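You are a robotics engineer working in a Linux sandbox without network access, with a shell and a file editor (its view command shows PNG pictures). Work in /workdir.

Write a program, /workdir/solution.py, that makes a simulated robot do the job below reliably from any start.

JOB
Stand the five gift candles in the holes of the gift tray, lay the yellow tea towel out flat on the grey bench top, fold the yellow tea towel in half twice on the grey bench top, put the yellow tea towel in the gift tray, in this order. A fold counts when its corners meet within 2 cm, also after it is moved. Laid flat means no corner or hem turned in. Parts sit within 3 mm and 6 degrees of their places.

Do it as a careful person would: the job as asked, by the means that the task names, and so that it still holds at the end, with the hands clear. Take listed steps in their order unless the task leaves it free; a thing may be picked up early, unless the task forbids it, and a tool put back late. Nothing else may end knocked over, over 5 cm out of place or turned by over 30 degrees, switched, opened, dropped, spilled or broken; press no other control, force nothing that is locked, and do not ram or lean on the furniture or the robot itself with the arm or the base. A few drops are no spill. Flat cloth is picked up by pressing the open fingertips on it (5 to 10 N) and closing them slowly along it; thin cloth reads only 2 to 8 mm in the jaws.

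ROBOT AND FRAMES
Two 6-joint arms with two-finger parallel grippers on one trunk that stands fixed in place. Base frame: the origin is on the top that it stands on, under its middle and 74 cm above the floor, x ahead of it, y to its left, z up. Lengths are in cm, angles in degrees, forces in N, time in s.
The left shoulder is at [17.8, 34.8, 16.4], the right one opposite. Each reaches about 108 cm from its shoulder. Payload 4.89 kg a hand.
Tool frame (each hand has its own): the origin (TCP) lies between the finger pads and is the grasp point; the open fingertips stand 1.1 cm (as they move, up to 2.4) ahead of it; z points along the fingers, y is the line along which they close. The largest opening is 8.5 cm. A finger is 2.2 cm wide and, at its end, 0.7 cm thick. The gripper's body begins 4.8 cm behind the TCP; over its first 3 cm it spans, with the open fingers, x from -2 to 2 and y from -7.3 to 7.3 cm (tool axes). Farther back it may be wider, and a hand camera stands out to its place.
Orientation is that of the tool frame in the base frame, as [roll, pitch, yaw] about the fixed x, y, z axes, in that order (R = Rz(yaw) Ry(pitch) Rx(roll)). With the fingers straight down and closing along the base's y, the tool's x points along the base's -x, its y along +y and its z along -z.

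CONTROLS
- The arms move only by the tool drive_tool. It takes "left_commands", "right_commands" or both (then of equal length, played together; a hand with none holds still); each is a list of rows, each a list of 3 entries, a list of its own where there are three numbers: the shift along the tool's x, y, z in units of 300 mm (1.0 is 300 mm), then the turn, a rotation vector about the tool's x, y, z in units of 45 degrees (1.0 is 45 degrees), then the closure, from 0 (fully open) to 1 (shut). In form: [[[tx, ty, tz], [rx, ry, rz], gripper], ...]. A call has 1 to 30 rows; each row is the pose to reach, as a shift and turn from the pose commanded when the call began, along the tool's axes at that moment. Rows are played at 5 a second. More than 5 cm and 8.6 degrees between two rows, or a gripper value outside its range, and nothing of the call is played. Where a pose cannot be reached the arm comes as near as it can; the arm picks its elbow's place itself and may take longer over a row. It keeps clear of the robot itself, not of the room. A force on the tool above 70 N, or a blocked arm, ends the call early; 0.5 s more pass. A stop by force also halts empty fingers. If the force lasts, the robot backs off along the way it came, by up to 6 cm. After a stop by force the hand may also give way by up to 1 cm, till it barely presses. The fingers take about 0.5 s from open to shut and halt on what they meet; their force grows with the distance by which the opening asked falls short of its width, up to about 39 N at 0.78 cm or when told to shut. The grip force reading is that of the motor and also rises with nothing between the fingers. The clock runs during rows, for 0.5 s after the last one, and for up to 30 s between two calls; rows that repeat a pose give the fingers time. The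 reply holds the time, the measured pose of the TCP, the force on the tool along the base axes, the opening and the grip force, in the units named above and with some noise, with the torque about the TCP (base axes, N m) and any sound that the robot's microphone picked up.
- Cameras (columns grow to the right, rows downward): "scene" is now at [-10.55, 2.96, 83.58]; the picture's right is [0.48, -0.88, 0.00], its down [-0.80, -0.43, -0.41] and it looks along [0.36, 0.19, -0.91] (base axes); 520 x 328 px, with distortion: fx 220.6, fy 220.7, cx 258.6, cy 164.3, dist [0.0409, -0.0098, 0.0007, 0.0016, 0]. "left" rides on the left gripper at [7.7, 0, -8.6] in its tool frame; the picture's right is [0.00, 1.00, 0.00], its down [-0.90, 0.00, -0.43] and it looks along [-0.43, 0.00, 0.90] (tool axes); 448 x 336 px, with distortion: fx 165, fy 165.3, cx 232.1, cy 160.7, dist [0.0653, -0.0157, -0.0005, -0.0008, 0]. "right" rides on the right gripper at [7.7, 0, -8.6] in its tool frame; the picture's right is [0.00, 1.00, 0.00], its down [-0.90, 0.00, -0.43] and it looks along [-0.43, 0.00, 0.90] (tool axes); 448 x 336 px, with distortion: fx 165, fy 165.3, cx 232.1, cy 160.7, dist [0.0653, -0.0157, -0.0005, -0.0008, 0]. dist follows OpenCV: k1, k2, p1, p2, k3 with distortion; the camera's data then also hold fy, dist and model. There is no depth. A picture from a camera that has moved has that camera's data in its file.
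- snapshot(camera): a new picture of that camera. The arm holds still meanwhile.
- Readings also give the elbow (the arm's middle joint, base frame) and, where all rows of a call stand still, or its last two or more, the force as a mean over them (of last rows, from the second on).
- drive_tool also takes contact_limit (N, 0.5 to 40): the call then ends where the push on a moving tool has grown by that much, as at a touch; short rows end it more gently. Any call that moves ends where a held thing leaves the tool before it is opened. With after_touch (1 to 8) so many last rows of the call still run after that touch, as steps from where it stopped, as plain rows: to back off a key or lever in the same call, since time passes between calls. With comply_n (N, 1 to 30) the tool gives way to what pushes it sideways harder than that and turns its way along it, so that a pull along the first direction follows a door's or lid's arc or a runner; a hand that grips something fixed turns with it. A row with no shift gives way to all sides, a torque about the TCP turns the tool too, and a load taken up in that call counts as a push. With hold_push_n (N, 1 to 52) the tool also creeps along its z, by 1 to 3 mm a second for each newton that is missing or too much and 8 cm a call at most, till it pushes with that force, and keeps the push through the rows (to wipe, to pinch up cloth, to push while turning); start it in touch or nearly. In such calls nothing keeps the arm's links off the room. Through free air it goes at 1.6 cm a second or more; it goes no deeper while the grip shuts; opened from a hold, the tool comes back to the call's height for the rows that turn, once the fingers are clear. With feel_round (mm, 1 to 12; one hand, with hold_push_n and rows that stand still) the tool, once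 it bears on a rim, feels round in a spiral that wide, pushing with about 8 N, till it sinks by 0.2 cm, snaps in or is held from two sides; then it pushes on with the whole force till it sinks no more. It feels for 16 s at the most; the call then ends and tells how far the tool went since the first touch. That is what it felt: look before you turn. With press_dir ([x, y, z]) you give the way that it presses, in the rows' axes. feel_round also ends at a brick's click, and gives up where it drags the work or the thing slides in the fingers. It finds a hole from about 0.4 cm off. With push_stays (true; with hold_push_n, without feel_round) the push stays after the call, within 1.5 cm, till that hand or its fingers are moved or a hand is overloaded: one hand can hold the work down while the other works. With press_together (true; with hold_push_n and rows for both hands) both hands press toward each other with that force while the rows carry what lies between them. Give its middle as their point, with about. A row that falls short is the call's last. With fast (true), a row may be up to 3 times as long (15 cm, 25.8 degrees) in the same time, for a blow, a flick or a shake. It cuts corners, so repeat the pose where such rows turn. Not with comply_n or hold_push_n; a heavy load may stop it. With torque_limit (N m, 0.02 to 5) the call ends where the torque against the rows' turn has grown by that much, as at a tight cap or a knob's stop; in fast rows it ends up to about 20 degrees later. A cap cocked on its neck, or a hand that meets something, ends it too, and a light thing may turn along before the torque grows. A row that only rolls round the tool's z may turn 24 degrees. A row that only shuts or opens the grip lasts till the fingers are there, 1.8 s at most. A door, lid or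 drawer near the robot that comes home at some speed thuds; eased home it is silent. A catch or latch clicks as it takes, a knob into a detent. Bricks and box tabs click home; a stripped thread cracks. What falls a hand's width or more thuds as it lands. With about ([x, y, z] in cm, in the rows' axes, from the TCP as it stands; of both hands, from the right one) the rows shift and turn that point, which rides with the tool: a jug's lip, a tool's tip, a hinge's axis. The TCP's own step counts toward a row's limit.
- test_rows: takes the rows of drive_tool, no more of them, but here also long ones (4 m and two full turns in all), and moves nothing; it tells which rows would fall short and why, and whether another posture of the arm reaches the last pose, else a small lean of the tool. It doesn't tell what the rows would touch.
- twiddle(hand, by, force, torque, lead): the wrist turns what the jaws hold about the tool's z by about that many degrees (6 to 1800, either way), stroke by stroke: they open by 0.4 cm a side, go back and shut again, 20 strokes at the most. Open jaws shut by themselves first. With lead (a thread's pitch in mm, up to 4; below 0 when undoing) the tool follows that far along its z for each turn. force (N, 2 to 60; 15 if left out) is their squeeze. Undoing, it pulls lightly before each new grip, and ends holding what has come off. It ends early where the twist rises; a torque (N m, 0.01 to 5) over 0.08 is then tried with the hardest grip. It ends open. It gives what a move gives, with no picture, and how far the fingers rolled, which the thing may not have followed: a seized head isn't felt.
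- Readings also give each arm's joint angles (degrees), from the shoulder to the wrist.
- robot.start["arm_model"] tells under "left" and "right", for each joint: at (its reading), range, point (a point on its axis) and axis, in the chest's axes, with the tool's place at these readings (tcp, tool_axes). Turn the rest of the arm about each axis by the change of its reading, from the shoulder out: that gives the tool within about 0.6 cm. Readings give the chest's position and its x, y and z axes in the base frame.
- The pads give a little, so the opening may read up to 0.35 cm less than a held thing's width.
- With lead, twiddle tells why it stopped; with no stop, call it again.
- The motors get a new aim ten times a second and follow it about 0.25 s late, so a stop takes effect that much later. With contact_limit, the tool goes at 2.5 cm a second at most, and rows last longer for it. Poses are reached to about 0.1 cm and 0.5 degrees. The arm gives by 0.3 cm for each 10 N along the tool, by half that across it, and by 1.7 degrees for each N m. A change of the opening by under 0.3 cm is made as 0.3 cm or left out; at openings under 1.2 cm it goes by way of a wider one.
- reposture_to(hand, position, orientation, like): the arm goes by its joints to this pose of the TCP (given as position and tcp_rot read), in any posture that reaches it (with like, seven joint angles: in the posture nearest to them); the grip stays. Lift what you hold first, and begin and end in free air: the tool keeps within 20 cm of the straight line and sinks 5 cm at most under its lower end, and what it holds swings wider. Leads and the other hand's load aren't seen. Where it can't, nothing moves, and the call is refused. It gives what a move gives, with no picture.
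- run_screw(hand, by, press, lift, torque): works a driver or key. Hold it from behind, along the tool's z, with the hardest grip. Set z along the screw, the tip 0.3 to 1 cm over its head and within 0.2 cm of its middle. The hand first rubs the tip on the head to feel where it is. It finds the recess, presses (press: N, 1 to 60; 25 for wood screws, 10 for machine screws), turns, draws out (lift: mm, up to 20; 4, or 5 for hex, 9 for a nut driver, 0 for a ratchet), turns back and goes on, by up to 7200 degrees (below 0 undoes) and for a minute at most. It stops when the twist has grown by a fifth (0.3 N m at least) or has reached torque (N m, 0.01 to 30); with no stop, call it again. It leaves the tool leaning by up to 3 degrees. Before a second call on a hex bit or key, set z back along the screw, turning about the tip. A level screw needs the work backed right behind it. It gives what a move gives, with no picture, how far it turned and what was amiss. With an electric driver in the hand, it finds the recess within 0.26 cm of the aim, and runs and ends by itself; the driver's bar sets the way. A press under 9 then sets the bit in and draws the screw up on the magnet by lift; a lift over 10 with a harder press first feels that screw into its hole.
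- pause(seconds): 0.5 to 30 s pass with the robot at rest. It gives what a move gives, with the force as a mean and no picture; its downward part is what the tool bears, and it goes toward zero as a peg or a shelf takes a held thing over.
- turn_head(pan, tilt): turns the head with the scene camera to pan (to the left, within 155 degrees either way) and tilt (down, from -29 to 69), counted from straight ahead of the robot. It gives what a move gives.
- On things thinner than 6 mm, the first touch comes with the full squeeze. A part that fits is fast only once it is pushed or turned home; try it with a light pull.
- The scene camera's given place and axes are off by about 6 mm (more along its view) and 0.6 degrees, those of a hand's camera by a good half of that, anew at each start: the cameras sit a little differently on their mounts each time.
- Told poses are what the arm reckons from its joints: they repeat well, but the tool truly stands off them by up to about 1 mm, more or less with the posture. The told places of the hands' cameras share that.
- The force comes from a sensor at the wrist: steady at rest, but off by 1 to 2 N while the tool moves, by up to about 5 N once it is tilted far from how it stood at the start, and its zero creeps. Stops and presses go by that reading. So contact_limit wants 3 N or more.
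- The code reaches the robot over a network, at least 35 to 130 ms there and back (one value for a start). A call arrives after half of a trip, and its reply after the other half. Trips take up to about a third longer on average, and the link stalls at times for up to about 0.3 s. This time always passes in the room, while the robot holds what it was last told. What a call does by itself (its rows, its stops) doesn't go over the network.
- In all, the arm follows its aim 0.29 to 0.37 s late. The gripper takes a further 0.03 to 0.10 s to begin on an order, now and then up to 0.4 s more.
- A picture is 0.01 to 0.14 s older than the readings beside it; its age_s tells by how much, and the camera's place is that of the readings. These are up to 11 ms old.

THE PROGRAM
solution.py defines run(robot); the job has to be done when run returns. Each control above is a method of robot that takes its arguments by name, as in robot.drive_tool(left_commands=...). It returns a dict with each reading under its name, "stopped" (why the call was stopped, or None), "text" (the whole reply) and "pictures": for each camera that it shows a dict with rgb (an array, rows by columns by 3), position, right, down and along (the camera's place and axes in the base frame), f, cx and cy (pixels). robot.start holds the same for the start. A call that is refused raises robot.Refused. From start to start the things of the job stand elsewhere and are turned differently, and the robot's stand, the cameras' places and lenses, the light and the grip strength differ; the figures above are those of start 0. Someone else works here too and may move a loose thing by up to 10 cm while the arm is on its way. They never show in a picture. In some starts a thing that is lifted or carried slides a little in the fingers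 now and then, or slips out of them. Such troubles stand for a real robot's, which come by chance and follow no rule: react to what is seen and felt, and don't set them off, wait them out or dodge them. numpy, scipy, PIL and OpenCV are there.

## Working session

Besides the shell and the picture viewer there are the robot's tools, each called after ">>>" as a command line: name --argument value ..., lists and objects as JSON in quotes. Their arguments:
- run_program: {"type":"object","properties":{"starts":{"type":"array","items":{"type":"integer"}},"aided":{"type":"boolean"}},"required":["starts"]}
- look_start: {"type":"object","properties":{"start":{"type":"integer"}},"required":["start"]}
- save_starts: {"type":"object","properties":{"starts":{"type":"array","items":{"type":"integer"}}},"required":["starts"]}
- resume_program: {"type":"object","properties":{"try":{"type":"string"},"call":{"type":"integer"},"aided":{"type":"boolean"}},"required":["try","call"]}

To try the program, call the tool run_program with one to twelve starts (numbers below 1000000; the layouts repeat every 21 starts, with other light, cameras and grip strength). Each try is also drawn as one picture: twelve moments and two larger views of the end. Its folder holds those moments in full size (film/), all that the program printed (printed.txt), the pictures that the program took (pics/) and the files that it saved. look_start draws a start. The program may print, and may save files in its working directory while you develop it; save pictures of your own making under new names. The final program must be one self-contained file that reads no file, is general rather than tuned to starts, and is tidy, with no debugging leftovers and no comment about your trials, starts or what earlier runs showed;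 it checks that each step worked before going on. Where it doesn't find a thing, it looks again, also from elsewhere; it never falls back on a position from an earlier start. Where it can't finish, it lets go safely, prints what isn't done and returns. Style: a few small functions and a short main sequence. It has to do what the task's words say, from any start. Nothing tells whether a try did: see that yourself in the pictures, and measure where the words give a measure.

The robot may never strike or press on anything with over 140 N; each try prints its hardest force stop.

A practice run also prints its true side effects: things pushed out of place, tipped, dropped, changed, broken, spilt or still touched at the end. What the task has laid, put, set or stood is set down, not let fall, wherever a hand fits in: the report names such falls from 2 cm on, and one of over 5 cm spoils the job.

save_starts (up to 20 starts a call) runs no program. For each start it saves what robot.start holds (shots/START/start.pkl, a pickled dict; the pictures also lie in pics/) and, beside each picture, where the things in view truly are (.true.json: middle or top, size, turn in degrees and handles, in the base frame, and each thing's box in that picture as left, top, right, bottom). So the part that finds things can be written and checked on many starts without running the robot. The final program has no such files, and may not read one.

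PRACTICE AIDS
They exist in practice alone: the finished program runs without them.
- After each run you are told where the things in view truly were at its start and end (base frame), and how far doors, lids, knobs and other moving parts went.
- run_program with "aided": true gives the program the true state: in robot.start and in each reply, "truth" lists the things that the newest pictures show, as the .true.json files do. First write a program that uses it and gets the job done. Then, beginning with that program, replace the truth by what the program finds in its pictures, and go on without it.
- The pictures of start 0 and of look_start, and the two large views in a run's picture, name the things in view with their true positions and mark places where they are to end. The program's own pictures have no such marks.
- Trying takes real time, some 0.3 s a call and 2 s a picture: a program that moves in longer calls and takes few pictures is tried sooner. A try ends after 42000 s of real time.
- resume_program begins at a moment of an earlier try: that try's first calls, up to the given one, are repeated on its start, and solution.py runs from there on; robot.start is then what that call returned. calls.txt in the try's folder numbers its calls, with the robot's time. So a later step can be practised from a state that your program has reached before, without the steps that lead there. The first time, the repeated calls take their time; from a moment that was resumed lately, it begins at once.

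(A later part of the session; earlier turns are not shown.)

View /workdir/v/a.png

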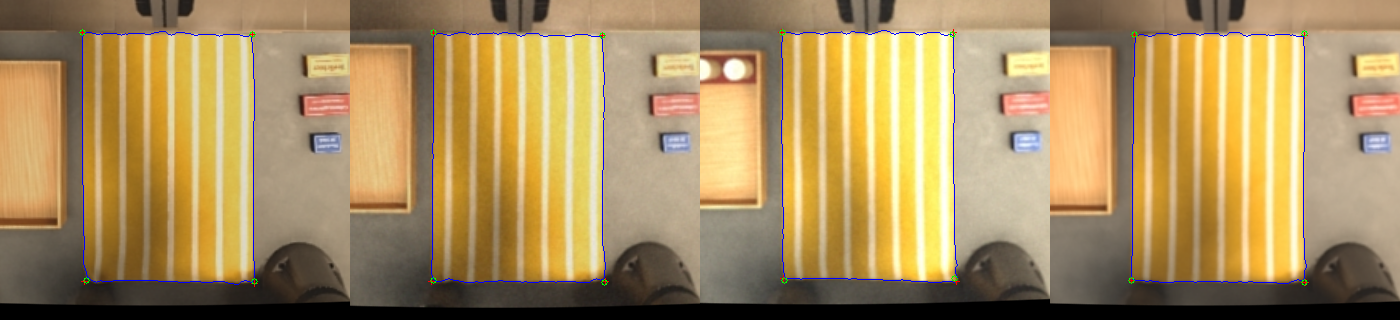

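```bash
cd /workdir && ls && cat all.sh mk.sh && wc -l src/*.py && cat src/a_core.py
```

```text
__pycache__
all.sh
bak
crop.py
dry.py
ds.py
ed.py
ev.py
fl.py
inter.py
lc.sh
lf.sh
lg.py
lg.sh
lq.sh
lt.sh
ly.py
mk.sh
mkr.py
mkx.py
mont.py
names.py
off.py
pics
pn.py
po.py
runs
shots
solution.py
src
start0
surv.py
sv.py
t1.py
t_seg.py
tab.py
tv.py
v
zp.py
./mk.sh a_core dbg b_vision c_tray d_candle d_handle d_room e_towel f_main
#!/bin/bash
cd /workdir/src; cat $(for m in "$@"; do echo $m.py; done) > ../solution.py; python3 -m py_compile ../solution.py
   242 src/a_core.py
    67 src/b_vision.py
   127 src/c_tray.py
    18 src/cam.py
   137 src/d_candle.py
   193 src/d_handle.py
    52 src/d_room.py
    74 src/dbg.py
    14 src/e1.py
    24 src/e2.py
    23 src/e3.py
    45 src/e4.py
    27 src/e5.py
   518 src/e_towel.py
    26 src/f_main.py
    28 src/kin.py
    24 src/kin0.py
    59 src/lib0.py
   193 src/old_towel.py
   248 src/old_towel2.py
   307 src/old_towel3.py
   383 src/old_towel4.py
    10 src/tray_stub.py
    19 src/x1.py
    12 src/x10.py
    17 src/x11.py
    13 src/x12.py
    25 src/x2.py
    14 src/x3.py
    22 src/x4.py
    25 src/x5.py
    15 src/x6.py
     7 src/x7.py
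    23 src/x8.py
     7 src/x9.py
    12 src/y1.py
     4 src/y2.py
  3054 total
"""Stands five candles in the gift tray, then spreads and folds the tea towel and lays it in the tray.

Lengths are in cm, angles in degrees. A hand's pose is [x, y, z, lean_x, lean_y, yaw]: the fingers
point down and are turned by yaw, then the wrist is tipped toward (lean_x, lean_y).
"""
import contextlib
import itertools

import cv2
import numpy as np
from numpy.linalg import norm
from scipy import ndimage, optimize
from scipy.spatial.transform import Rotation

HANDS = ("left", "right")
SIDE = {"left": 1, "right": -1}
UP = np.array([0.0, 0.0, 1.0])
BENCH_FRONT, BACK_WALL, LEFT_WALL = 55.0, -23.6, 83.0
FULL_OPENING = 8.5


class Failed(Exception):
    """A step did not work."""


# ---------------------------------------------------------------- geometry

def heading(angle):
    return np.array([np.cos(np.radians(angle)), np.sin(np.radians(angle))])


def bearing(vector):
    return np.degrees(np.arctan2(vector[1], vector[0]))


def wrap(angle, period=360.0):
    return (angle + period / 2) % period - period / 2


def unit(vector):
    return vector / np.maximum(norm(vector, axis=-1, keepdims=True), 1e-9)


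def pose_at(xy, z, yaw=0.0, lean=(0.0, 0.0)):
    return np.array([xy[0], xy[1], z, lean[0], lean[1], yaw], float)


def shifted(pose, shift):
    return pose + np.r_[shift, np.zeros(6 - len(shift))]


def at_height(pose, z):
    return shifted(pose, UP * (z - pose[2]))


def tool_axes(pose):
    lean = Rotation.from_rotvec([-pose[4], pose[3], 0], degrees=True)
    return (lean * Rotation.from_euler("z", pose[5], degrees=True)).as_matrix() * [-1, 1, -1]


def pose_from(position, axes, near_yaw=0.0):
    back = -axes[:, 2]
    pose = pose_at(position, position[2], 0, unit(back[:2]) * bearing([back[2], norm(back[:2])]))
    turned = tool_axes(pose).T @ axes[:, 0]
    pose[5] = near_yaw + wrap(-bearing(turned) - near_yaw)
    return pose


def segment_distance(points, a, b):
    along = np.clip((points - a) @ (b - a) / ((b - a) @ (b - a)), 0, 1)
    return norm(points - a - along[..., None] * (b - a), axis=-1)


# ---------------------------------------------------------------- the robot

def rows_from(start, poses, openings):
    axes = tool_axes(start)
    return [[(axes.T @ (pose - start)[:3] / 30).tolist(),
             (Rotation.from_matrix(axes.T @ tool_axes(pose)).as_rotvec(degrees=True) / 45).tolist(),
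             float(np.clip(1 - opening / FULL_OPENING, 0, 1))] for pose, opening in zip(poses, openings)]


class Rig:
    """The robot, driven by poses in the base frame."""

    def __init__(self, robot):
        self.robot, self.state = robot, robot.start
        self.yaw = dict.fromkeys(HANDS, 0.0)
        self.opening = {hand: min(self.width(hand), FULL_OPENING) for hand in HANDS}
        self.mount = {camera: np.zeros(6) for camera in HANDS}
        self.base = {hand: np.add(robot.start["arm_model"][hand]["point"][0], robot.start["chest position"])
                     for hand in HANDS}

    def pose(self, hand):
        axes = Rotation.from_euler("xyz", self.state[hand + "_tcp_rot"], degrees=True).as_matrix()
        return pose_from(self.state[hand + "_position"], axes, self.yaw[hand])

    def width(self, hand):
        return self.state[hand + "_width"]

    def holds(self, hand):
        return self.opening[hand] == 0 and self.width(hand) > 0.08

    def picture(self, hand):
        reply = self.robot.snapshot(camera=hand)
        self.truth = reply.get("truth")  # dbg
        return remounted(dict(reply["pictures"][hand], hand=hand), self.mount[hand])

    def margin(self, hand, pose):
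        """How far the arm is from its limits, from itself, the head's post and the walls."""
        mirror = np.array([1, -1 if hand == "left" else 1, 1])
        base, tcp = self.base[hand] * mirror, pose[:3] * mirror
        x, y, z = tool_axes(pose).T * mirror
        wrist = tcp - 24.2 * z
        radius = norm((wrist - base)[:2])
        if radius < 15:
            return radius - 35
        out = np.r_[heading(bearing(wrist - base) - np.degrees(np.arcsin(13.4 / radius))), 0]
        side = np.array([-out[1], out[0], 0])
        link = unit(np.cross(z, side))
        forearm_end = wrist - 10 * link - 12.7 * side
        ahead, above = (forearm_end - base) @ out, (forearm_end - base)[2]
        reach = np.hypot(ahead, above)
        if not 13 < reach < 80:
            return min(reach - 13, 80 - reach) - 1
        shoulder = np.arctan2(ahead, above) - np.arccos((42.5 ** 2 + reach ** 2 - 39.2 ** 2) / (85 * reach))
        elbow = base + 42.5 * (np.sin(shoulder) * out + np.cos(shoulder) * UP)
        turned = bearing(out) - mirror[1] * pose[5]
        roll = turned + wrap(bearing([-link @ x, np.cross(-link, x) @ z]) - turned)
        spread = np.outer((-1, 1), y) * (self.opening[hand] or self.width(hand)) / 2
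        parts = np.array([forearm_end, wrist - 10 * link, wrist, tcp - 12 * z, tcp - 6 * z + 4 * y, tcp - 6 * z - 4 * y,
                          *(tcp + spread), tcp + z, tcp + 7.7 * x - 9.6 * z])
        radii = np.array([7.5, 6.8, 5.5, 5, 5.3, 5.3, 3.6, 3.6, 3 if self.opening[hand] else 3 + self.width(hand), 3.7])
        bodies = [(base * [1, 1, 0], base, 7.3), (base, base + 14 * side, 7.1),
                  (base + 13.8 * side, elbow + 13.8 * side, 7.2), (0 * UP, 2 * UP, 5.2), (0 * UP, 85 * UP, 3.5)]
        gaps = [np.min(segment_distance(parts, a, b) - radii) - size for a, b, size in bodies]
        walls = [min(elbow[0], (elbow + 19.5 * side)[0]) - 7.5 - BACK_WALL,
                 LEFT_WALL - 7 - max((np.array([forearm_end, wrist, parts[-1]]) * mirror)[:, 1])]
        limits = [80 - reach, reach - 13, radius - 19.8, (170 - abs(roll)) / 5, (0.96 - abs(z @ side)) * 50]
        return min(gaps + walls + limits)

    def apart(self, left, right):
        """The least distance between the arms at these poses, as seen from above."""
        lines = []
        for hand, pose in zip(HANDS, (left, right)):
            joints = [pose[:2], pose[:2] - 24.2 * tool_axes(pose)[:2, 2], self.base[hand][:2] - (0, 12 * SIDE[hand])]
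            lines.append(np.linspace(joints[:2], joints[1:], 20).reshape(-1, 2))
        return norm(lines[0][:, None] - lines[1], axis=-1).min()

    def stance(self, hand, pose, ways=range(0, 360, 20)):
        """The pose, tipped as little as gives the arm room, toward one of the bearings in `ways`."""
        for lean in (0, 10, 20, 30, 40, 50):
            options = [shifted(pose, np.r_[0, 0, 0, lean * heading(way)]) for way in (ways if lean else [0])]
            best = max(options, key=lambda option: self.margin(hand, option))
            if self.margin(hand, best) > 0.5:
                return best
        raise Failed(f"the {hand} hand can't reach {pose[:3].round()}")

    def route(self, hands, a, b, depth=3):
        """Poses of the hands that lead from a to b, by a detour where an arm would lack room."""
        between = np.linspace(a, b, 17)
        room = np.array([[self.margin(hand, pose) for hand, pose in zip(hands, poses)] for poses in between])
        lack = (np.minimum(room[[0, -1]].min(0) - 0.5, 0) - room).max(1)
        if depth == 0 or lack.max() <= 0:
            return [b]
        away = 8 * (len(hands) == 1 and min(a[0, 2], b[0, 2]) > 12)
        via = np.array([self.stance(hand, shifted(pose, away * unit((pose[:3] - self.base[hand])[:2])))
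                        for hand, pose in zip(hands, between[lack.argmax()])])
        return self.route(hands, a, via, depth - 1) + self.route(hands, via, b, depth - 1)

    def move(self, paths, opening=None, step=4.0, least=1, settle=0, **options):
        """Drives hands through their poses together, `step` cm a row. True if a move that feels its way was stopped."""
        hands = list(paths)
        points = [np.array([self.pose(hand) for hand in hands])]
        opened_by = 0
        for goal in np.stack([np.atleast_2d(path) for path in paths.values()], 1):
            for corner in self.route(hands, points[-1], goal):
                way = corner - points[-1]
                turn = norm(way[:, 3:5], axis=1) + abs(way[:, 5])
                count = max(least, norm(way[:, :3], axis=1).max() / step, turn.max() / 8)
                points.extend(np.linspace(points[-1], corner, int(np.ceil(count)) + 1)[1:])
            opened_by = opened_by or len(points) - 1
        points = np.array(points + points[-1:] * settle)
        check_path(self, paths, points)  # dbg
        openings = [np.interp(range(len(points)), [0, opened_by], [now, now if opening is None else opening])
                    for now in map(self.opening.get, hands)]
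        for first in range(1, len(points), 30):
            commands, part = {}, slice(first, first + 30)
            for k, hand in enumerate(hands):
                commands[hand + "_commands"] = rows_from(points[first - 1, k], points[part, k], openings[k][part])
                self.yaw[hand], self.opening[hand] = points[part, k, 5].mean(), openings[k][part][-1]
            try:
                self.state = self.robot.drive_tool(**commands, **options)
            except self.robot.Refused as refusal:
                raise Failed(str(refusal)) from refusal
            log_move(self, paths)  # dbg
            short = max(norm((self.pose(hand) - goal)[:3]) for hand, goal in zip(hands, points[part][-1]))
            if "left the tool" in self.state["text"] and all(map(self.opening.get, hands)):
                ends = dict(zip(hands, points[-1]))     # open fingers have only brushed something
                return self.move(ends, opening, step, 1, settle, **options)
            if self.state["stopped"] and options:
                return True
            if self.state["stopped"] or "out of reach" in self.state["text"] and short > 1:
                raise Failed(self.state["stopped"] or "a pose is out of reach")
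        return False

    def grip(self, hands, opening):
        self.move({hand: self.pose(hand) for hand in hands}, opening)


def finger_reach(opening):
    """How far the fingertips stand ahead of the TCP."""
    return 2.4 - 1.3 * (opening / FULL_OPENING) ** 2.6


def travel(rig, goals, opening=None):
    """Takes hands to their goals by a way that is clear of the things on the bench."""
    rig.move({hand: [rig.stance(hand, at_height(pose, max(pose[2], 13))) for pose in (rig.pose(hand), goal)] + [goal]
              for hand, goal in goals.items()}, opening, settle=1)


def park(rig, *hands):
    travel(rig, {hand: pose_at((46, 26 if hand == "left" else -52), 22) for hand in hands})


def let_go(rig, *hands):
    """Lowers what the hands hold until it bears, opens them and draws them back."""
    for hand in hands:
        with contextlib.suppress(Failed):
            rig.move({hand: rig.pose(hand)}, settle=3)
            if rig.holds(hand):
                rig.move({hand: at_height(rig.pose(hand), 2)}, step=0.5, contact_limit=5)
        with contextlib.suppress(Failed):
            rig.grip([hand], rig.opening[hand] or min(rig.width(hand) + 2.4, FULL_OPENING))
            rig.move({hand: backed_off(rig.pose(hand))}, step=1.5)


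def look_at(rig, hand, xy, height, yaw=0.0):
    """A picture straight down from this height, with xy in the part that the fingers leave free."""
    pose = pose_at(np.add(xy[:2], (3.3 + height / 3) * heading(yaw)), height - 11, yaw, 25 * heading(yaw))
    travel(rig, {hand: rig.stance(hand, pose)}, FULL_OPENING if rig.opening[hand] else 0)
    return rig.picture(hand)
```

```bash
cd /workdir && cat src/b_vision.py src/c_tray.py
```

```text
# ---------------------------------------------------------------- cameras

def remounted(picture, mount):
    """The picture with its camera shifted and turned by `mount`, in the camera's own axes."""
    axes = np.array([picture["right"], picture["down"], picture["along"]]).T
    right, down, along = (axes @ Rotation.from_rotvec(mount[3:], degrees=True).as_matrix()).T
    return dict(picture, position=picture["position"] + axes @ mount[:3], right=right, down=down, along=along)


def project(picture, points):
    """Pixels (column, row) of points in the base frame."""
    offset = points - picture["position"]
    depth = np.maximum(offset @ picture["along"], 1e-3)
    x, y = offset @ picture["right"] / depth, offset @ picture["down"] / depth
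    k1, k2, p1, p2 = picture["dist"][:4]
    r2 = np.minimum(x * x + y * y, 4)
    gain = 1 + k1 * r2 + k2 * r2 * r2 + 2 * (p1 * y.clip(-2, 2) + p2 * x.clip(-2, 2))
    return np.stack([picture["f"] * (x * gain + p2 * r2) + picture["cx"],
                     picture["fy"] * (y * gain + p1 * r2) + picture["cy"]], -1)


def on_level(picture, points, z):
    """Where the camera's lines of sight through the points meet the height z."""
    rays = points - picture["position"]
    return picture["position"] + rays * ((z - picture["position"][2]) / rays[..., 2:])


def sample(image, pixels):
    pixels = pixels.astype(np.float32)
    return cv2.remap(np.asarray(image, np.float32), pixels[..., 0], pixels[..., 1], cv2.INTER_LINEAR)


def filled_hull(shape, pixels):
    return cv2.fillConvexPoly(np.zeros(shape, np.uint8), cv2.convexHull(pixels.round().astype(np.int32)), 1) > 0


def disc(radius):
    return cv2.getStructuringElement(cv2.MORPH_ELLIPSE, (2 * int(radius) + 1,) * 2)


class TopView:
    """A picture redrawn as a map of the bench at height z; rows run along x, columns along y."""
    ORIGIN, SIZE, SCALE = np.array([-10.0, -70.0]), (80, 150), 5

    def __init__(self, picture, z=0.0):
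        self.picture, self.z = picture, z
        self.xy = np.moveaxis(np.indices(np.multiply(self.SIZE, self.SCALE)), 0, -1) / self.SCALE + self.ORIGIN
        self.pixels = project(picture, np.insert(self.xy, 2, z, axis=-1))
        self.rgb = sample(picture["rgb"], self.pixels)

    def cells(self, xy):
        return ((xy[..., :2] - self.ORIGIN) * self.SCALE)[..., ::-1]

    def covered_by(self, points):
        """The part of the map that a convex body with these corners hides."""
        return filled_hull(self.rgb.shape[:2], self.cells(on_level(self.picture, points, self.z)))

    def bench_colour(self):
        high, low = self.rgb.max(-1), self.rgb.min(-1)
        grey = (low > 0.62 * high) & (high > 60) & (high < 235) & (self.xy[..., 0] < BENCH_FRONT - 1)
        return np.median(self.rgb[grey], axis=0) if grey.any() else np.full(3, 128.0)

    def balanced(self):
        """Colours scaled so that the bench is a neutral grey of about 1."""
        return (cv2.GaussianBlur(self.rgb, (0, 0), 0.8) + 1) / self.bench_colour()


# ---------------------------------------------------------------- seeing the tray

TRAY_HALF, TRAY_HEIGHT, TRAY_FLOOR = np.array([15.0, 16.0]), 3.0, 0.5
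FLOOR_MIDDLE, FLOOR_HALF = np.array([-2.9, 0.0]), np.array([11.5, 15.4])
HOLE_RADIUS = 2.05
HOLES = np.array([[11.5, 6.2 * k, 2.0] for k in range(-2, 3)])    # rims, in the tray's own frame
RING = np.insert(heading(np.arange(0, 360, 10)).T, 2, 0, axis=1)


class Tray:
    def __init__(self, middle, yaw):
        self.middle, self.yaw = np.array(middle[:2], float), yaw
        self.axes = Rotation.from_euler("z", yaw, degrees=True).as_matrix()
        self.holes = self.points(HOLES)

    def points(self, local):
        return np.asarray(local, float) @ self.axes.T + np.r_[self.middle, 0]

    def local(self, points):
        return (points[..., :2] - self.middle) @ self.axes[:2, :2]

    def box(self, middle=0.0, half=TRAY_HALF):
        """Points on the tray's bottom and top, or on a part of them."""
        return self.points(list(itertools.product(*np.linspace(middle - half, middle + half, 9).T, (0, TRAY_HEIGHT))))

    def is_at(self, other, within=2.0):
        return norm(self.box() - other.box(), axis=1).max() < within

    def distance(self, points):
        """How far points are beside the tray."""
        return norm(np.maximum(abs(self.local(points)) - TRAY_HALF, 0), axis=-1)

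    def clearance(self, points):
        """How far points are from the tray's floor, strip and walls."""
        local = self.local(points)
        to_strip = np.maximum(FLOOR_MIDDLE[0] + FLOOR_HALF[0] - local[..., 0], points[..., 2] - HOLES[0, 2])
        to_walls = np.maximum((TRAY_HALF - 0.6 - abs(local)).min(-1), points[..., 2] - TRAY_HEIGHT)
        return np.maximum(np.minimum.reduce([points[..., 2] - TRAY_FLOOR, to_strip, to_walls]), self.distance(points))


def find_hole(picture, guess):
    """The middle of a hole's rim near the guess, and whether it is plain to see."""
    for step in (0.3, 0.08, 0.02):
        places = guess + step * np.array(list(itertools.product(range(-4, 5), range(-4, 5), [0])))
        inside, outside = (sample(picture["rgb"], project(picture, places[:, None] + (HOLE_RADIUS + more) * RING)) + 1
                           for more in (-0.2, 0.2))
        red = np.median(outside, axis=1, keepdims=True)
        unlike = np.minimum(norm(np.array([inside, outside]) - red, axis=-1) / norm(red, axis=-1), 0.4).mean(-1)
        best = np.argmax(unlike[0] - unlike[1])
        guess = places[best]
    return guess, unlike[0, best] - unlike[1, best] > 0.05 and redness(red[best, 0]) > 0.25


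def redness(rgb):
    return np.log(rgb + 6) @ [1, -2, 1]


def outline_contrast(picture, tray, band):
    """How much more like wood the picture is just inside the tray's outline than just outside it."""
    normals = np.repeat([[1, 0], [-1, 0], [0, 1], [0, -1]], 25, axis=0)
    edge = TRAY_HALF * (normals + normals[:, ::-1] * np.tile(np.linspace(-0.96, 0.96, 25), 4)[:, None])
    eye = tray.local(picture["position"])
    heights = TRAY_HEIGHT * (np.sum((eye - edge) * normals, 1) < 0)
    points = tray.points([np.c_[edge + more * normals, heights] for more in (-band, band)])
    inside, outside = np.log(sample(picture["rgb"], project(picture, points)) + 6) @ [2, 0, -1]
    return np.tanh(inside - outside).mean()


def find_tray(picture):
    """The tray: roughly from its red strip, then from its outline."""
    view = TopView(picture, HOLES[0, 2])
    red = (redness(view.rgb) > 0.4) & (view.rgb[..., 0] > 1.5 * view.rgb[..., 1]) & (abs(view.xy[..., 1] - 20) < 50)
    labels, count = ndimage.label(cv2.dilate(red.astype(np.uint8), disc(3 * view.SCALE)))
    if not count:
        raise Failed("the tray is not in view")
    middle, size, angle = cv2.minAreaRect(view.xy[red & (labels == np.bincount(labels[red]).argmax())].astype(np.float32))
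    yaws = angle + (90 if size[0] > size[1] else 0) + np.array([0, 180])
    trays = [Tray(middle - HOLES[0, 0] * heading(yaw), wrap(yaw)) for yaw in yaws]
    picture = dict(picture, rgb=picture["rgb"].astype(np.float32))
    for step in (1, 0.3, 0.1, 0.03):
        trays = [max((Tray(tray.middle + step * np.array(change[:2]), tray.yaw + 2 * step * change[2]) for tray in trays
                      for change in itertools.product(range(-3, 4), repeat=3)),
                     key=lambda tray: outline_contrast(picture, tray, max(step, 0.45)))]
    log("  contrast", round(outline_contrast(picture, trays[0], 1), 2))  # dbg
    if outline_contrast(picture, trays[0], 1) < 0.25:
        raise Failed("the tray is not in view")
    return trays[0]


def fit_holes(tray, pictures, free, mounts=0):
    """The tray, and the errors of so many hand cameras' mounts, that agree best with the free holes seen."""
    seen = [(picture, k, project(picture, place)) for picture in pictures for k in free
            for place, plain in [find_hole(picture, tray.holes[k])] if plain]

    def unpack(change):
        return Tray(tray.middle + change[:2], tray.yaw + change[2]), dict(zip(HANDS, change[3:].reshape(-1, 6)))

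    def misses(change):
        moved, mount = unpack(change)
        pixels = [project(remounted(picture, mount.get(picture["hand"], np.zeros(6))), moved.holes[k]) - pixel
                  for picture, k, pixel in seen]
        return np.concatenate([change[:3], change[3:] / 0.3, np.ravel(pixels) / 0.3])

    return unpack(optimize.least_squares(misses, np.zeros(3 + 6 * mounts), loss="cauchy", f_scale=2).x)


def locate_tray(rig):
    """The tray and the picture that shows it; looks from several places if need be."""
    for xy, height in (((31, 20), 44), ((38, 10), 55), ((26, 28), 55)):
        picture = look_at(rig, "left", xy, height)
        with contextlib.suppress(Failed):
            return find_tray(picture), picture
    raise Failed("the tray can't be found")


def calibrate(rig):
    """Finds how the hand cameras sit on their mounts, from views of the holes; gives the tray."""
    park(rig, "right")
    tray, overview = locate_tray(rig)
    pictures = [overview] + [look_at(rig, "left", tray.holes[2], 30, yaw) for yaw in (0, -70, 60)]
    travel(rig, {"left": pose_at((45, 58), 25)})
    pictures += [look_at(rig, "right", tray.holes[2], height, yaw) for height, yaw in ((32, -80), (32, -10))]
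    pictures.append(look_at(rig, "right", (32, 0), 54))
    tray, rig.mount = fit_holes(tray, pictures, range(len(HOLES)), mounts=2)
    return tray
```

```bash
cd /workdir && cat src/d_candle.py src/d_handle.py src/d_room.py
```

```text
# ---------------------------------------------------------------- seeing the candles

CANDLE_RADIUS, CANDLE_HALF = 1.9, 2.6
GLOW = 0.3          # pixels by which a bright edge seems to stand out
RANDOM = np.random.default_rng(0)


class Candle:
    """A candle's middle, its axis toward the wick, and how well the pictures bear that out."""

    def __init__(self, middle, axis, score=0.0):
        self.middle, self.axis, self.score = middle, axis, score
        self.tilt = np.degrees(np.arccos(np.clip(axis[2], -1, 1)))

    def clearance(self, points):
        along = (points - self.middle) @ self.axis
        across = norm(points - self.middle - along[..., None] * self.axis, axis=-1)
        to_wick = np.maximum(across - 1.1, abs(along - CANDLE_HALF) - 1.2)
        return np.minimum(np.maximum(across - CANDLE_RADIUS, abs(along) - CANDLE_HALF), to_wick)

    def tries(self, tried):
        """The holds of the earlier tries at this place."""
        return [hold for place, hold in tried if norm(place - self.middle) < 2]


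def with_wax(picture, tray):
    """Adds layers to the picture: its colours on a log scale, and how like wax each pixel is."""
    logs = np.log(cv2.GaussianBlur(picture["rgb"], (0, 0), 0.6) + 1.0)
    red, green, blue = np.moveaxis(logs - np.log(TopView(picture).bench_colour()), -1, 0)
    yellow = green - blue
    not_bench, not_board = (yellow + 0.5 * green - 0.16) / 0.1, (0.08 - red + green + 0.6 * yellow.clip(0)) / 0.08
    not_yellow, not_green = (0.38 - yellow - 0.25 * green.clip(0)) / 0.1, (logs @ [1, -1, 0] + 0.25) / 0.1
    wax = np.minimum.reduce([not_bench, not_board, not_yellow, not_green])
    in_tray = filled_hull(wax.shape, project(picture, tray.box(FLOOR_MIDDLE, FLOOR_HALF)))
    wood = np.median([0.5, *(red - blue)[in_tray & (green > 0)]])
    wax[in_tray] = ((wood - 0.16 - red + blue) / 0.14)[in_tray]
    wax = np.maximum(wax, (picture["rgb"].min(-1) - 240.0) / 15)    # overexposed wax has lost its colour
    return dict(picture, layers=np.dstack([logs, np.clip(0.5 + wax, 0, 1)]).astype(np.float32))


def candle_edges(eye, middles, axes, grow):
    """For each cylinder, points on its outline as seen from the eye, then on the near rim of its visible end."""
    radius, half = CANDLE_RADIUS + grow, CANDLE_HALF + grow
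    ahead = np.sum((eye - middles) * axes, -1, keepdims=True)
    across = eye - middles - ahead * axes
    tangent = np.arccos(np.minimum(radius / norm(across, axis=-1, keepdims=True), 1))
    spread, ones = np.linspace(-0.9, 0.9, 10), np.ones((len(middles), 10))
    near_arc, far_arc = tangent * spread, np.pi + (np.pi - tangent) * spread
    angle = np.hstack([tangent * ones, -tangent * ones, near_arc, np.where(abs(ahead) > half, far_arc, near_arc), near_arc])
    along = np.sign(ahead) * np.hstack([half * spread * ones] * 2 + [-half * ones, half * ones, (CANDLE_HALF - grow) * ones])
    around = np.cos(angle)[..., None] * unit(across)[:, None] + np.sin(angle)[..., None] * np.cross(axes, unit(across))[:, None]
    return middles[:, None] + along[..., None] * axes[:, None] + radius * around


def candle_scores(picture, middles, axes, band=1.2):
    eye = picture["position"]
    inside, outside = (sample(picture["layers"], project(picture, candle_edges(eye, middles, axes, grow)))
                       for grow in np.add(GLOW, (-band, band)) * norm(middles[0] - eye) / picture["f"])
    step = np.tanh(norm((inside - outside)[..., :3], axis=-1) / 0.8) * (0.3 + 0.7 * inside[..., 3])
    return (step.mean(1) + (inside - outside)[:, :40, 3].mean(1)) / 2


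def refine(pictures, place, floor, axis, turn):
    """The cylinder near the place whose edges agree best with the pictures; its axis is varied by `turn`."""
    tries = np.r_[place, axis] + RANDOM.normal(size=(400, 6)) * np.r_[0.7, 0.7, 0.7, turn]
    for band in (3.5, 3, 2.5, 2, 1.7, 1.4, 1.4, 1.4):
        tries[:, 3:] = unit(tries[:, 3:])
        tries[:, 2] = tries[:, 2].clip(floor + CANDLE_HALF * abs(tries[:, 5]) + CANDLE_RADIUS * norm(tries[:, 3:5], axis=1))
        scores = np.mean([candle_scores(picture, tries[:, :3], tries[:, 3:], band) for picture in pictures], axis=0)
        best = tries[np.argsort(-scores)[:16]]
        best[:, 3:] *= np.sign(best[:, 3:] @ best[0, 3:])[:, None]
        tries = best.repeat(9, 0) + RANDOM.multivariate_normal(np.zeros(6), 0.7 * np.cov(best.T), 144)
    return Candle(best[:5, :3].mean(0), unit(best[:5, 3:].mean(0)), scores.max())


def fit_candle(pictures, tray, place):
    """The candle near the place: upright, lying or, if that fits clearly better, leaning."""
    in_tray = tray.distance(place) == 0
    fits = [refine(pictures, place, TRAY_FLOOR * in_tray, axis, turn) for axis, turn in ((UP, (0, 0, 0)), (0 * UP, (1, 1, 0)))]
    for plain in fits[:2]:
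        fits.append(refine(pictures, plain.middle, TRAY_FLOOR * in_tray, plain.axis, (0.6, 0.6, 0.6)))
        fits[-1].score -= 0.13 if 7 < fits[-1].tilt < 80 or 100 < fits[-1].tilt < 173 else 1
    FITS[:] = fits  # dbg
    best = max(fits, key=lambda candle: candle.score)
    return Candle(best.middle, best.axis, best.score * (1.5 if in_tray else 1))    # its sides hardly show against wood


def wick_evidence(picture, middle, axis):
    """How plainly a short thin line stands out from this end of the candle."""
    sight = unit(picture["position"] - middle - CANDLE_HALF * axis)
    lines = middle + (CANDLE_HALF + np.linspace(0.3, 1.9, 17))[:, None, None] * axis
    shade = sample(picture["layers"][..., 1], project(picture, lines + np.outer(np.linspace(-0.5, 0.5, 11), unit(np.cross(sight, axis)))))
    wick, beyond = (np.sqrt(np.max(np.median(part[:, 3:-3] - part[:, :-6], 0) * np.median(part[:, 3:-3] - part[:, 6:], 0)).clip(0))
                    for part in (shade[:6], shade[-6:]))
    return max(wick - beyond, 0) * (-0.3 < sight @ axis < 0.87)


def wick_up(pictures, candle):
    """The candle with its axis toward the wick."""
    ends = [sum(wick_evidence(picture, candle.middle, axis) for picture in pictures) + 0.1 * axis[2]
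            for axis in (candle.axis, -candle.axis)]
    WICK[:] = sorted(ends)  # dbg
    return Candle(candle.middle, candle.axis * (1 if ends[0] > ends[1] else -1), candle.score)


def is_filled(pictures, hole):
    """Whether at least two pictures show a candle's top right above this hole."""
    top = np.r_[hole[:2], TRAY_FLOOR + 2 * CANDLE_HALF] + 1.3 * RING[None]
    return sum(np.quantile(sample(picture["layers"][..., 3], project(picture, top)), 0.25) > 0.4 for picture in pictures) > 1


def standing_in_tray(place):
    return Candle(np.r_[place[:2], TRAY_FLOOR + CANDLE_HALF], UP)


def find_loose(pictures, tray, seated, tried):
    """The candles other than the seated ones."""
    grid = np.moveaxis(np.mgrid[4:BENCH_FRONT:0.5, -15:70:0.5, 2:3.6:0.75], 0, -1).reshape(-1, 510, 3)
    waxy = np.sort([sample(cv2.GaussianBlur(picture["layers"][..., 3], (0, 0), 3), project(picture, grid))
                    for picture in pictures], axis=0)[-2:].prod(0)
    candles = []
    for _ in range(30):
        if waxy.max() < 0.1:
            break
        seed = grid.reshape(-1, 3)[waxy.argmax()]
        candle = fit_candle(pictures, tray, seed)
        waxy[(norm(grid - seed, axis=-1) < 2.5) | (candle.clearance(grid) < 1.6)] = 0
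        if min(tray.clearance(candle.middle), candle.middle[2]) > 1.3 and candle.score > 0.35:
            candles.append(candle)
    loose = []
    for candle in sorted(candles, key=lambda candle: 0.1 * len(candle.tries(tried)) - candle.score):
        if all(norm(candle.middle - other.middle) > 3.2 for other in seated + loose):
            loose.append(candle)
    log("  scores", np.array([c.score for c in loose[:7]]))  # dbg
    return loose[:len(HOLES) - len(seated)]


# ---------------------------------------------------------------- moving the candles

GRASP_OPENING, RELEASE_OPENING = 6.2, 5.2
# A hold is the slant of the fingers to the candle's axis, and how far from its middle toward the wick they close.
HOLDS = [*itertools.product((0, 15, -15), [1.1]), *itertools.product((30, -30, 45, -45, 53, -53), [1.5]),
         *itertools.product((70, -70, 90, -90, 115, -115, 135, -135), (0, 1.4, -1.4))]


def hand_points(opening):
    """Points on the gripper and its camera, in the tool's frame, as it closes from this opening on a candle."""
    fingers = [(x, side * (width / 2 + out), finger_reach(width) - back)
               for width in np.linspace(2 * CANDLE_RADIUS, opening, 3) for side in (-1, 1) for x in (-1.1, 0, 1.1)
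               for out, back in ((0, 0), (0.8, 0), (1, 1.8), (1.7, 3.6), (3.1, 5.1))]
    sections = [(0, 2, 2, -4.8), (0, 2.2, 7, -7), (0, 3.8, 3, -8.3), (0, 3.8, 3, -10), (0, 4.5, 4, -14),
                (7.7, 1.5, 1, -8.4), (8.3, 2, 4, -9.8)]
    return np.array(fingers + [(x + side * thick, y, z) for x, thick, wide, z in sections
                               for side in (-1, 1) for y in np.linspace(-wide, wide, wide + 2)])


def backed_off(pose):
    return shifted(pose, 7 * unit(UP - tool_axes(pose)[:, 2]))


def best_pose(rig, candle, hold, obstacles, opening):
    """The best pose that gives this hold on a candle, and how good it is."""
    level = unit(np.cross(candle.axis + (1e-3, 0, 0), UP))
    easy_yaw = bearing(candle.middle - rig.base["left"]) + 25
    hand = hand_points(opening)
    options = [(-np.inf, None)]
    for across in Rotation.from_rotvec(np.outer(range(0, 360, 12), candle.axis), degrees=True).apply(level):
        along = -heading(hold[0]) @ [candle.axis, np.cross(across, candle.axis)]
        if along[2] > -0.55:
            continue
        axes = np.array([np.cross(across, along), across, along]).T
        pose = pose_from(candle.middle + hold[1] * candle.axis - 1.5 * along, axes, easy_yaw)
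        points = pose[:3] + hand @ axes.T
        clear = min([points[:, 2].min()] + [thing.clearance(points).min() for thing in obstacles])
        room = min(rig.margin("left", pose), rig.margin("left", backed_off(pose))) if clear > 0.1 else 0
        if room > 0.2 and abs(pose[5] - easy_yaw) < 155:
            crowding = np.max(np.minimum(abs(points[:, 1] - 30) - 29, 13 - points[:, 2])).clip(0)
            ease = min(clear, 0.8) + min(room, 3) / 3 - 0.15 * crowding - 2 * abs(across[2]) - 2 * along[2]
            options.append((ease - abs(pose[5] - easy_yaw) / 500, pose))
    return max(options, key=lambda option: option[0])


def best_setting(rig, tray, filled, hold, others, into_hole=True):
    """Where a candle in this hold is best put: in a hole, else upright or else lying on the tray's floor."""
    spots = [tray.points([*FLOOR_MIDDLE, 0])[:2] + shift for shift in ((3, 0), (-3, -4), (-3, 4))]
    candles = others + [standing_in_tray(hole) for hole in tray.holes[filled]]
    if abs(hold[0]) > 60:
        goals = [(-6, Candle(np.r_[xy, TRAY_FLOOR + CANDLE_RADIUS], np.r_[heading(way), 0])) for xy in spots for way in (0, 50)]
    else:
        goals = [(-3, standing_in_tray(xy)) for xy in spots] + [(0, standing_in_tray(xy)) for xy in tray.holes if into_hole]
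    options = [(-np.inf, None, None)]
    for worth, goal in goals:
        if all(other.clearance(goal.middle) > CANDLE_HALF + 0.5 for other in candles):
            ease, pose = best_pose(rig, goal, hold, [tray, *candles], RELEASE_OPENING)
            options.append((worth + ease, pose, goal))
    return max(options, key=lambda option: option[0])


def plan_grasp(rig, tray, filled, loose, choice, tried):
    """The candle of the choice to move next, its hold and the pose for it; earlier tries count against them."""
    settings = {hold: best_setting(rig, tray, filled, hold, [c for c in loose if c not in choice])[0] for hold in HOLDS}
    obstacles = [tray, *loose, *map(standing_in_tray, tray.holes[filled])]
    options = [(-np.inf, choice[len(tried) % len(choice)], None, None)]
    for candle, hold in itertools.product(choice, HOLDS):
        ease, pose = best_pose(rig, candle, hold, [thing for thing in obstacles if thing is not candle], GRASP_OPENING)
        doubt = sum(1 + 2 * (earlier in (hold, (-hold[0], hold[1]))) for earlier in candle.tries(tried))
        options.append((ease + settings[hold] - doubt + 20 * min(candle.score, 0.65), candle, hold, pose))
    return max(options, key=lambda option: option[0])[1:]


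def survey_holes(rig):
    """The tray, which of its holes are filled, and the pictures that show it."""
    tray, overview = locate_tray(rig)
    pictures = [overview, look_at(rig, "left", (24, 46), 44, -80), look_at(rig, "left", (34, 44), 47)]
    pictures = [with_wax(picture, tray) for picture in pictures]
    return tray, np.array([is_filled(pictures, hole) for hole in tray.holes]), pictures


def survey_candles(rig, tried):
    """The tray, which of its holes are filled, and the other candles."""
    tray, filled, pictures = survey_holes(rig)
    if not filled.all():
        close = look_at(rig, "left", tray.holes[~filled].mean(0), 30)
        tray = fit_holes(tray, [pictures[0], close], np.flatnonzero(~filled))[0]
    log("# survey", rig.robot.n, rig.state["time"], tray.middle, round(tray.yaw, 1), filled * 1); keep(rig, pictures)  # dbg
    return tray, filled, find_loose(pictures, tray, [standing_in_tray(hole) for hole in tray.holes[filled]], tried)


def inspect(rig, tray, candle):
    """The candle as seen from close by."""
    pictures = [with_wax(look_at(rig, "left", np.clip(candle.middle[:2], (17, -5), 56) + shift, 26), tray)
                for shift in ((-5, -8), (-5, 8), (6, 0))]
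    seen = wick_up(pictures, fit_candle(pictures, tray, candle.middle))
    log_candle(rig, "inspect", candle, seen); keep(rig, pictures)  # dbg
    if seen.score < 0.42:
        raise Failed("the candle is not where it seemed to be")
    return seen


def check_held(rig):
    if abs(rig.width("left") - 2 * CANDLE_RADIUS) > 0.3:
        raise Failed("the candle is not in the fingers")


def pick_candle(rig, tray, candle, pose):
    travel(rig, {"left": backed_off(pose)}, GRASP_OPENING)
    score = candle_scores(with_wax(rig.picture("left"), tray), candle.middle[None], candle.axis[None], 4)[0]
    log("  still there", round(score, 2))  # dbg
    if score < 0.2 * candle.score:
        raise Failed("the candle has been moved")
    if rig.move({"left": pose}, step=0.5, contact_limit=8):
        raise Failed("the way to the candle is blocked")
    rig.move({"left": pose}, 0, least=4, settle=1)
    check_held(rig)
    rig.move({"left": backed_off(pose)}, step=1.5)
    check_held(rig)


def lower_candle(rig, pose):
    """Lowers the candle till it bears, and feels for the hole if that is on its rim. True if it got down."""
    travel(rig, {"left": shifted(pose, 6.5 * UP)})
    check_held(rig)
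    rig.picture("left"); log_candle(rig, "held", Candle(GOAL[0].middle + (rig.pose("left") - pose)[:3], GOAL[0].axis)); pose = shifted(pose, test_offset())  # dbg
    if not rig.move({"left": shifted(pose, 2.2 * UP)}, step=0.5, contact_limit=5):
        rig.move({"left": shifted(pose, -1.5 * UP)}, step=0.15, contact_limit=4)
    log("  above", round(rig.pose("left")[2] - pose[2], 2), rig.state["left_wrist_force"])  # dbg
    for search in ({}, {"feel_round": 6}):
        if 0.85 < rig.pose("left")[2] - pose[2] < 3:
            rig.move({"left": rig.pose("left")}, least=12, hold_push_n=6, press_dir=(-UP @ tool_axes(pose)).tolist(), **search)
            log("  felt", round(rig.pose("left")[2] - pose[2], 2))  # dbg
    return rig.pose("left")[2] - pose[2] < 1.25


def set_candle(rig, tray, filled, hold, others):
    """Puts the candle in a hole; if it won't go in, also after a new look at the tray, on the tray's floor."""
    for into_hole in (True, True, False):
        _, pose, goal = best_setting(rig, tray, filled, hold, others, into_hole)
        if pose is not None: GOAL[:] = [goal]; log("  goal", goal.middle, pose[3:])  # dbg
        if pose is not None and lower_candle(rig, pose):
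            rig.move({"left": rig.pose("left")}, RELEASE_OPENING, settle=1)
            rig.move({"left": backed_off(rig.pose("left"))}, step=1.5)
            return
        if into_hole:
            tray = locate_tray(rig)[0]
    raise Failed("the candle does not get down")


def roll_clear(rig, tray, candle):
    """Rolls a candle that the fingers can't get round away from the tray's wall."""
    way = 2 * unit(tray.middle - candle.middle[:2]) * (-1 if tray.distance(candle.middle) else 1)
    pose = rig.stance("left", pose_at(candle.middle[:2] - way / 2, candle.middle[2] + 7, wrap(bearing(way), 180)))
    travel(rig, {"left": shifted(pose, -finger_reach(0) * tool_axes(pose)[:2, 2])}, 0)
    rig.move({"left": shifted(rig.pose("left"), -4 * UP)}, step=0.15, contact_limit=3)
    rig.move({"left": shifted(rig.pose("left"), np.r_[2 * way, -0.1])}, step=0.2, settle=3)
    rig.move({"left": shifted(rig.pose("left"), 4 * UP)}, step=0.5)


def move_a_candle(rig, tray, filled, loose, tried):
    candle = plan_grasp(rig, tray, filled, loose, loose, tried)[0]
    tried.append((candle.middle, None))
    loose.remove(candle)
    candle = inspect(rig, tray, candle)
    _, hold, pose = plan_grasp(rig, tray, filled, loose, [candle], tried)
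    log("  hold", hold, candle.middle, pose)  # dbg
    if hold:
        tried[-1] = candle.middle, hold
        pick_candle(rig, tray, candle, pose)
        set_candle(rig, tray, filled, hold, loose)
    elif len(candle.tries(tried)) > 1:
        roll_clear(rig, tray, candle)


def stand_candles(rig):
    """Fills the tray's holes; gives the tray."""
    tried = []
    park(rig, "right")
    for _ in range(24):
        try:
            tray, filled, loose = survey_candles(rig, tried)
            if filled.all():
                return tray
            if loose:
                move_a_candle(rig, tray, filled, loose, tried)
        except Failed as trouble:
            print("Looking at the candles anew:", trouble)
            log("TROUBLE", trouble)  # dbg
            let_go(rig, "left")
    raise Failed("not all candles stand in their holes")


# ---------------------------------------------------------------- making room for the towel

def wall_grips(rig, hand, tray, goal):
    """The grips on the tray's free walls that a hand can keep on the way to the goal, each as its first and last pose."""
    spots = [(-14.7, y, 90) for y in (-11, 0, 11)] + [(x, y, 0) for x in (-10, 2) for y in (-15.7, 15.7)]
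    for x, y, across in spots:
        yaws = wrap(tray.yaw + across, 180) + np.array([0, wrap(goal.yaw - tray.yaw)])
        for lean in (0, 20, -20):
            way = [pose_at(place.points([x, y, 0]), 4.1, yaw, lean * heading(yaw)) for place, yaw in zip((tray, goal), yaws)]
            if min(rig.margin(hand, at_height(pose, z)) for pose in way for z in (4, 10)) > 0.5:
                yield way
                break


def push_tray(rig, tray, goal):
    """Takes the tray by two walls and slides it."""
    pairs = list(itertools.product(*(wall_grips(rig, hand, tray, goal) for hand in HANDS)))
    if not pairs:
        raise Failed("the tray's walls are out of reach")
    ways = max(pairs, key=lambda ways: min(map(rig.apart, *ways)) + RANDOM.uniform(0, 4))
    starts, ends = (dict(zip(HANDS, poses)) for poses in zip(*ways))
    travel(rig, {hand: at_height(pose, 7) for hand, pose in starts.items()}, 2.6)
    if not rig.move(starts, step=0.5, contact_limit=6):
        rig.move(starts, 0, least=3)
        rig.move(ends, step=0.5, contact_limit=20)
        rig.grip(HANDS, 2.6)
    rig.move({hand: at_height(rig.pose(hand), 9) for hand in HANDS})


def slide_tray(rig, goal):
    """Brings the tray to the goal; gives where it then stands."""
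    for within in (1, 1.5, 2, 3):
        try:
            park(rig, "right")
            tray = locate_tray(rig)[0]
            log("tray", rig.robot.n, tray.middle, round(tray.yaw, 1), [(t["centre"], t["yaw"]) for t in truth(rig, "gift tray")])  # dbg
            if tray.is_at(goal, within):
                return tray
            push_tray(rig, tray, goal)
        except Failed as trouble:
            print("Taking the tray anew:", trouble)
            log("TROUBLE", trouble)  # dbg
            let_go(rig, *HANDS)
    raise Failed("the tray does not slide to its place")


def out_of_lane(tray):
    """The nearest place where the tray stands square and leaves room for the spread towel."""
    yaw = round(tray.yaw / 90) * 90
    return Tray((np.clip(tray.middle[0] + 3, 34, 37), 20 if yaw % 180 else 21), yaw)
```

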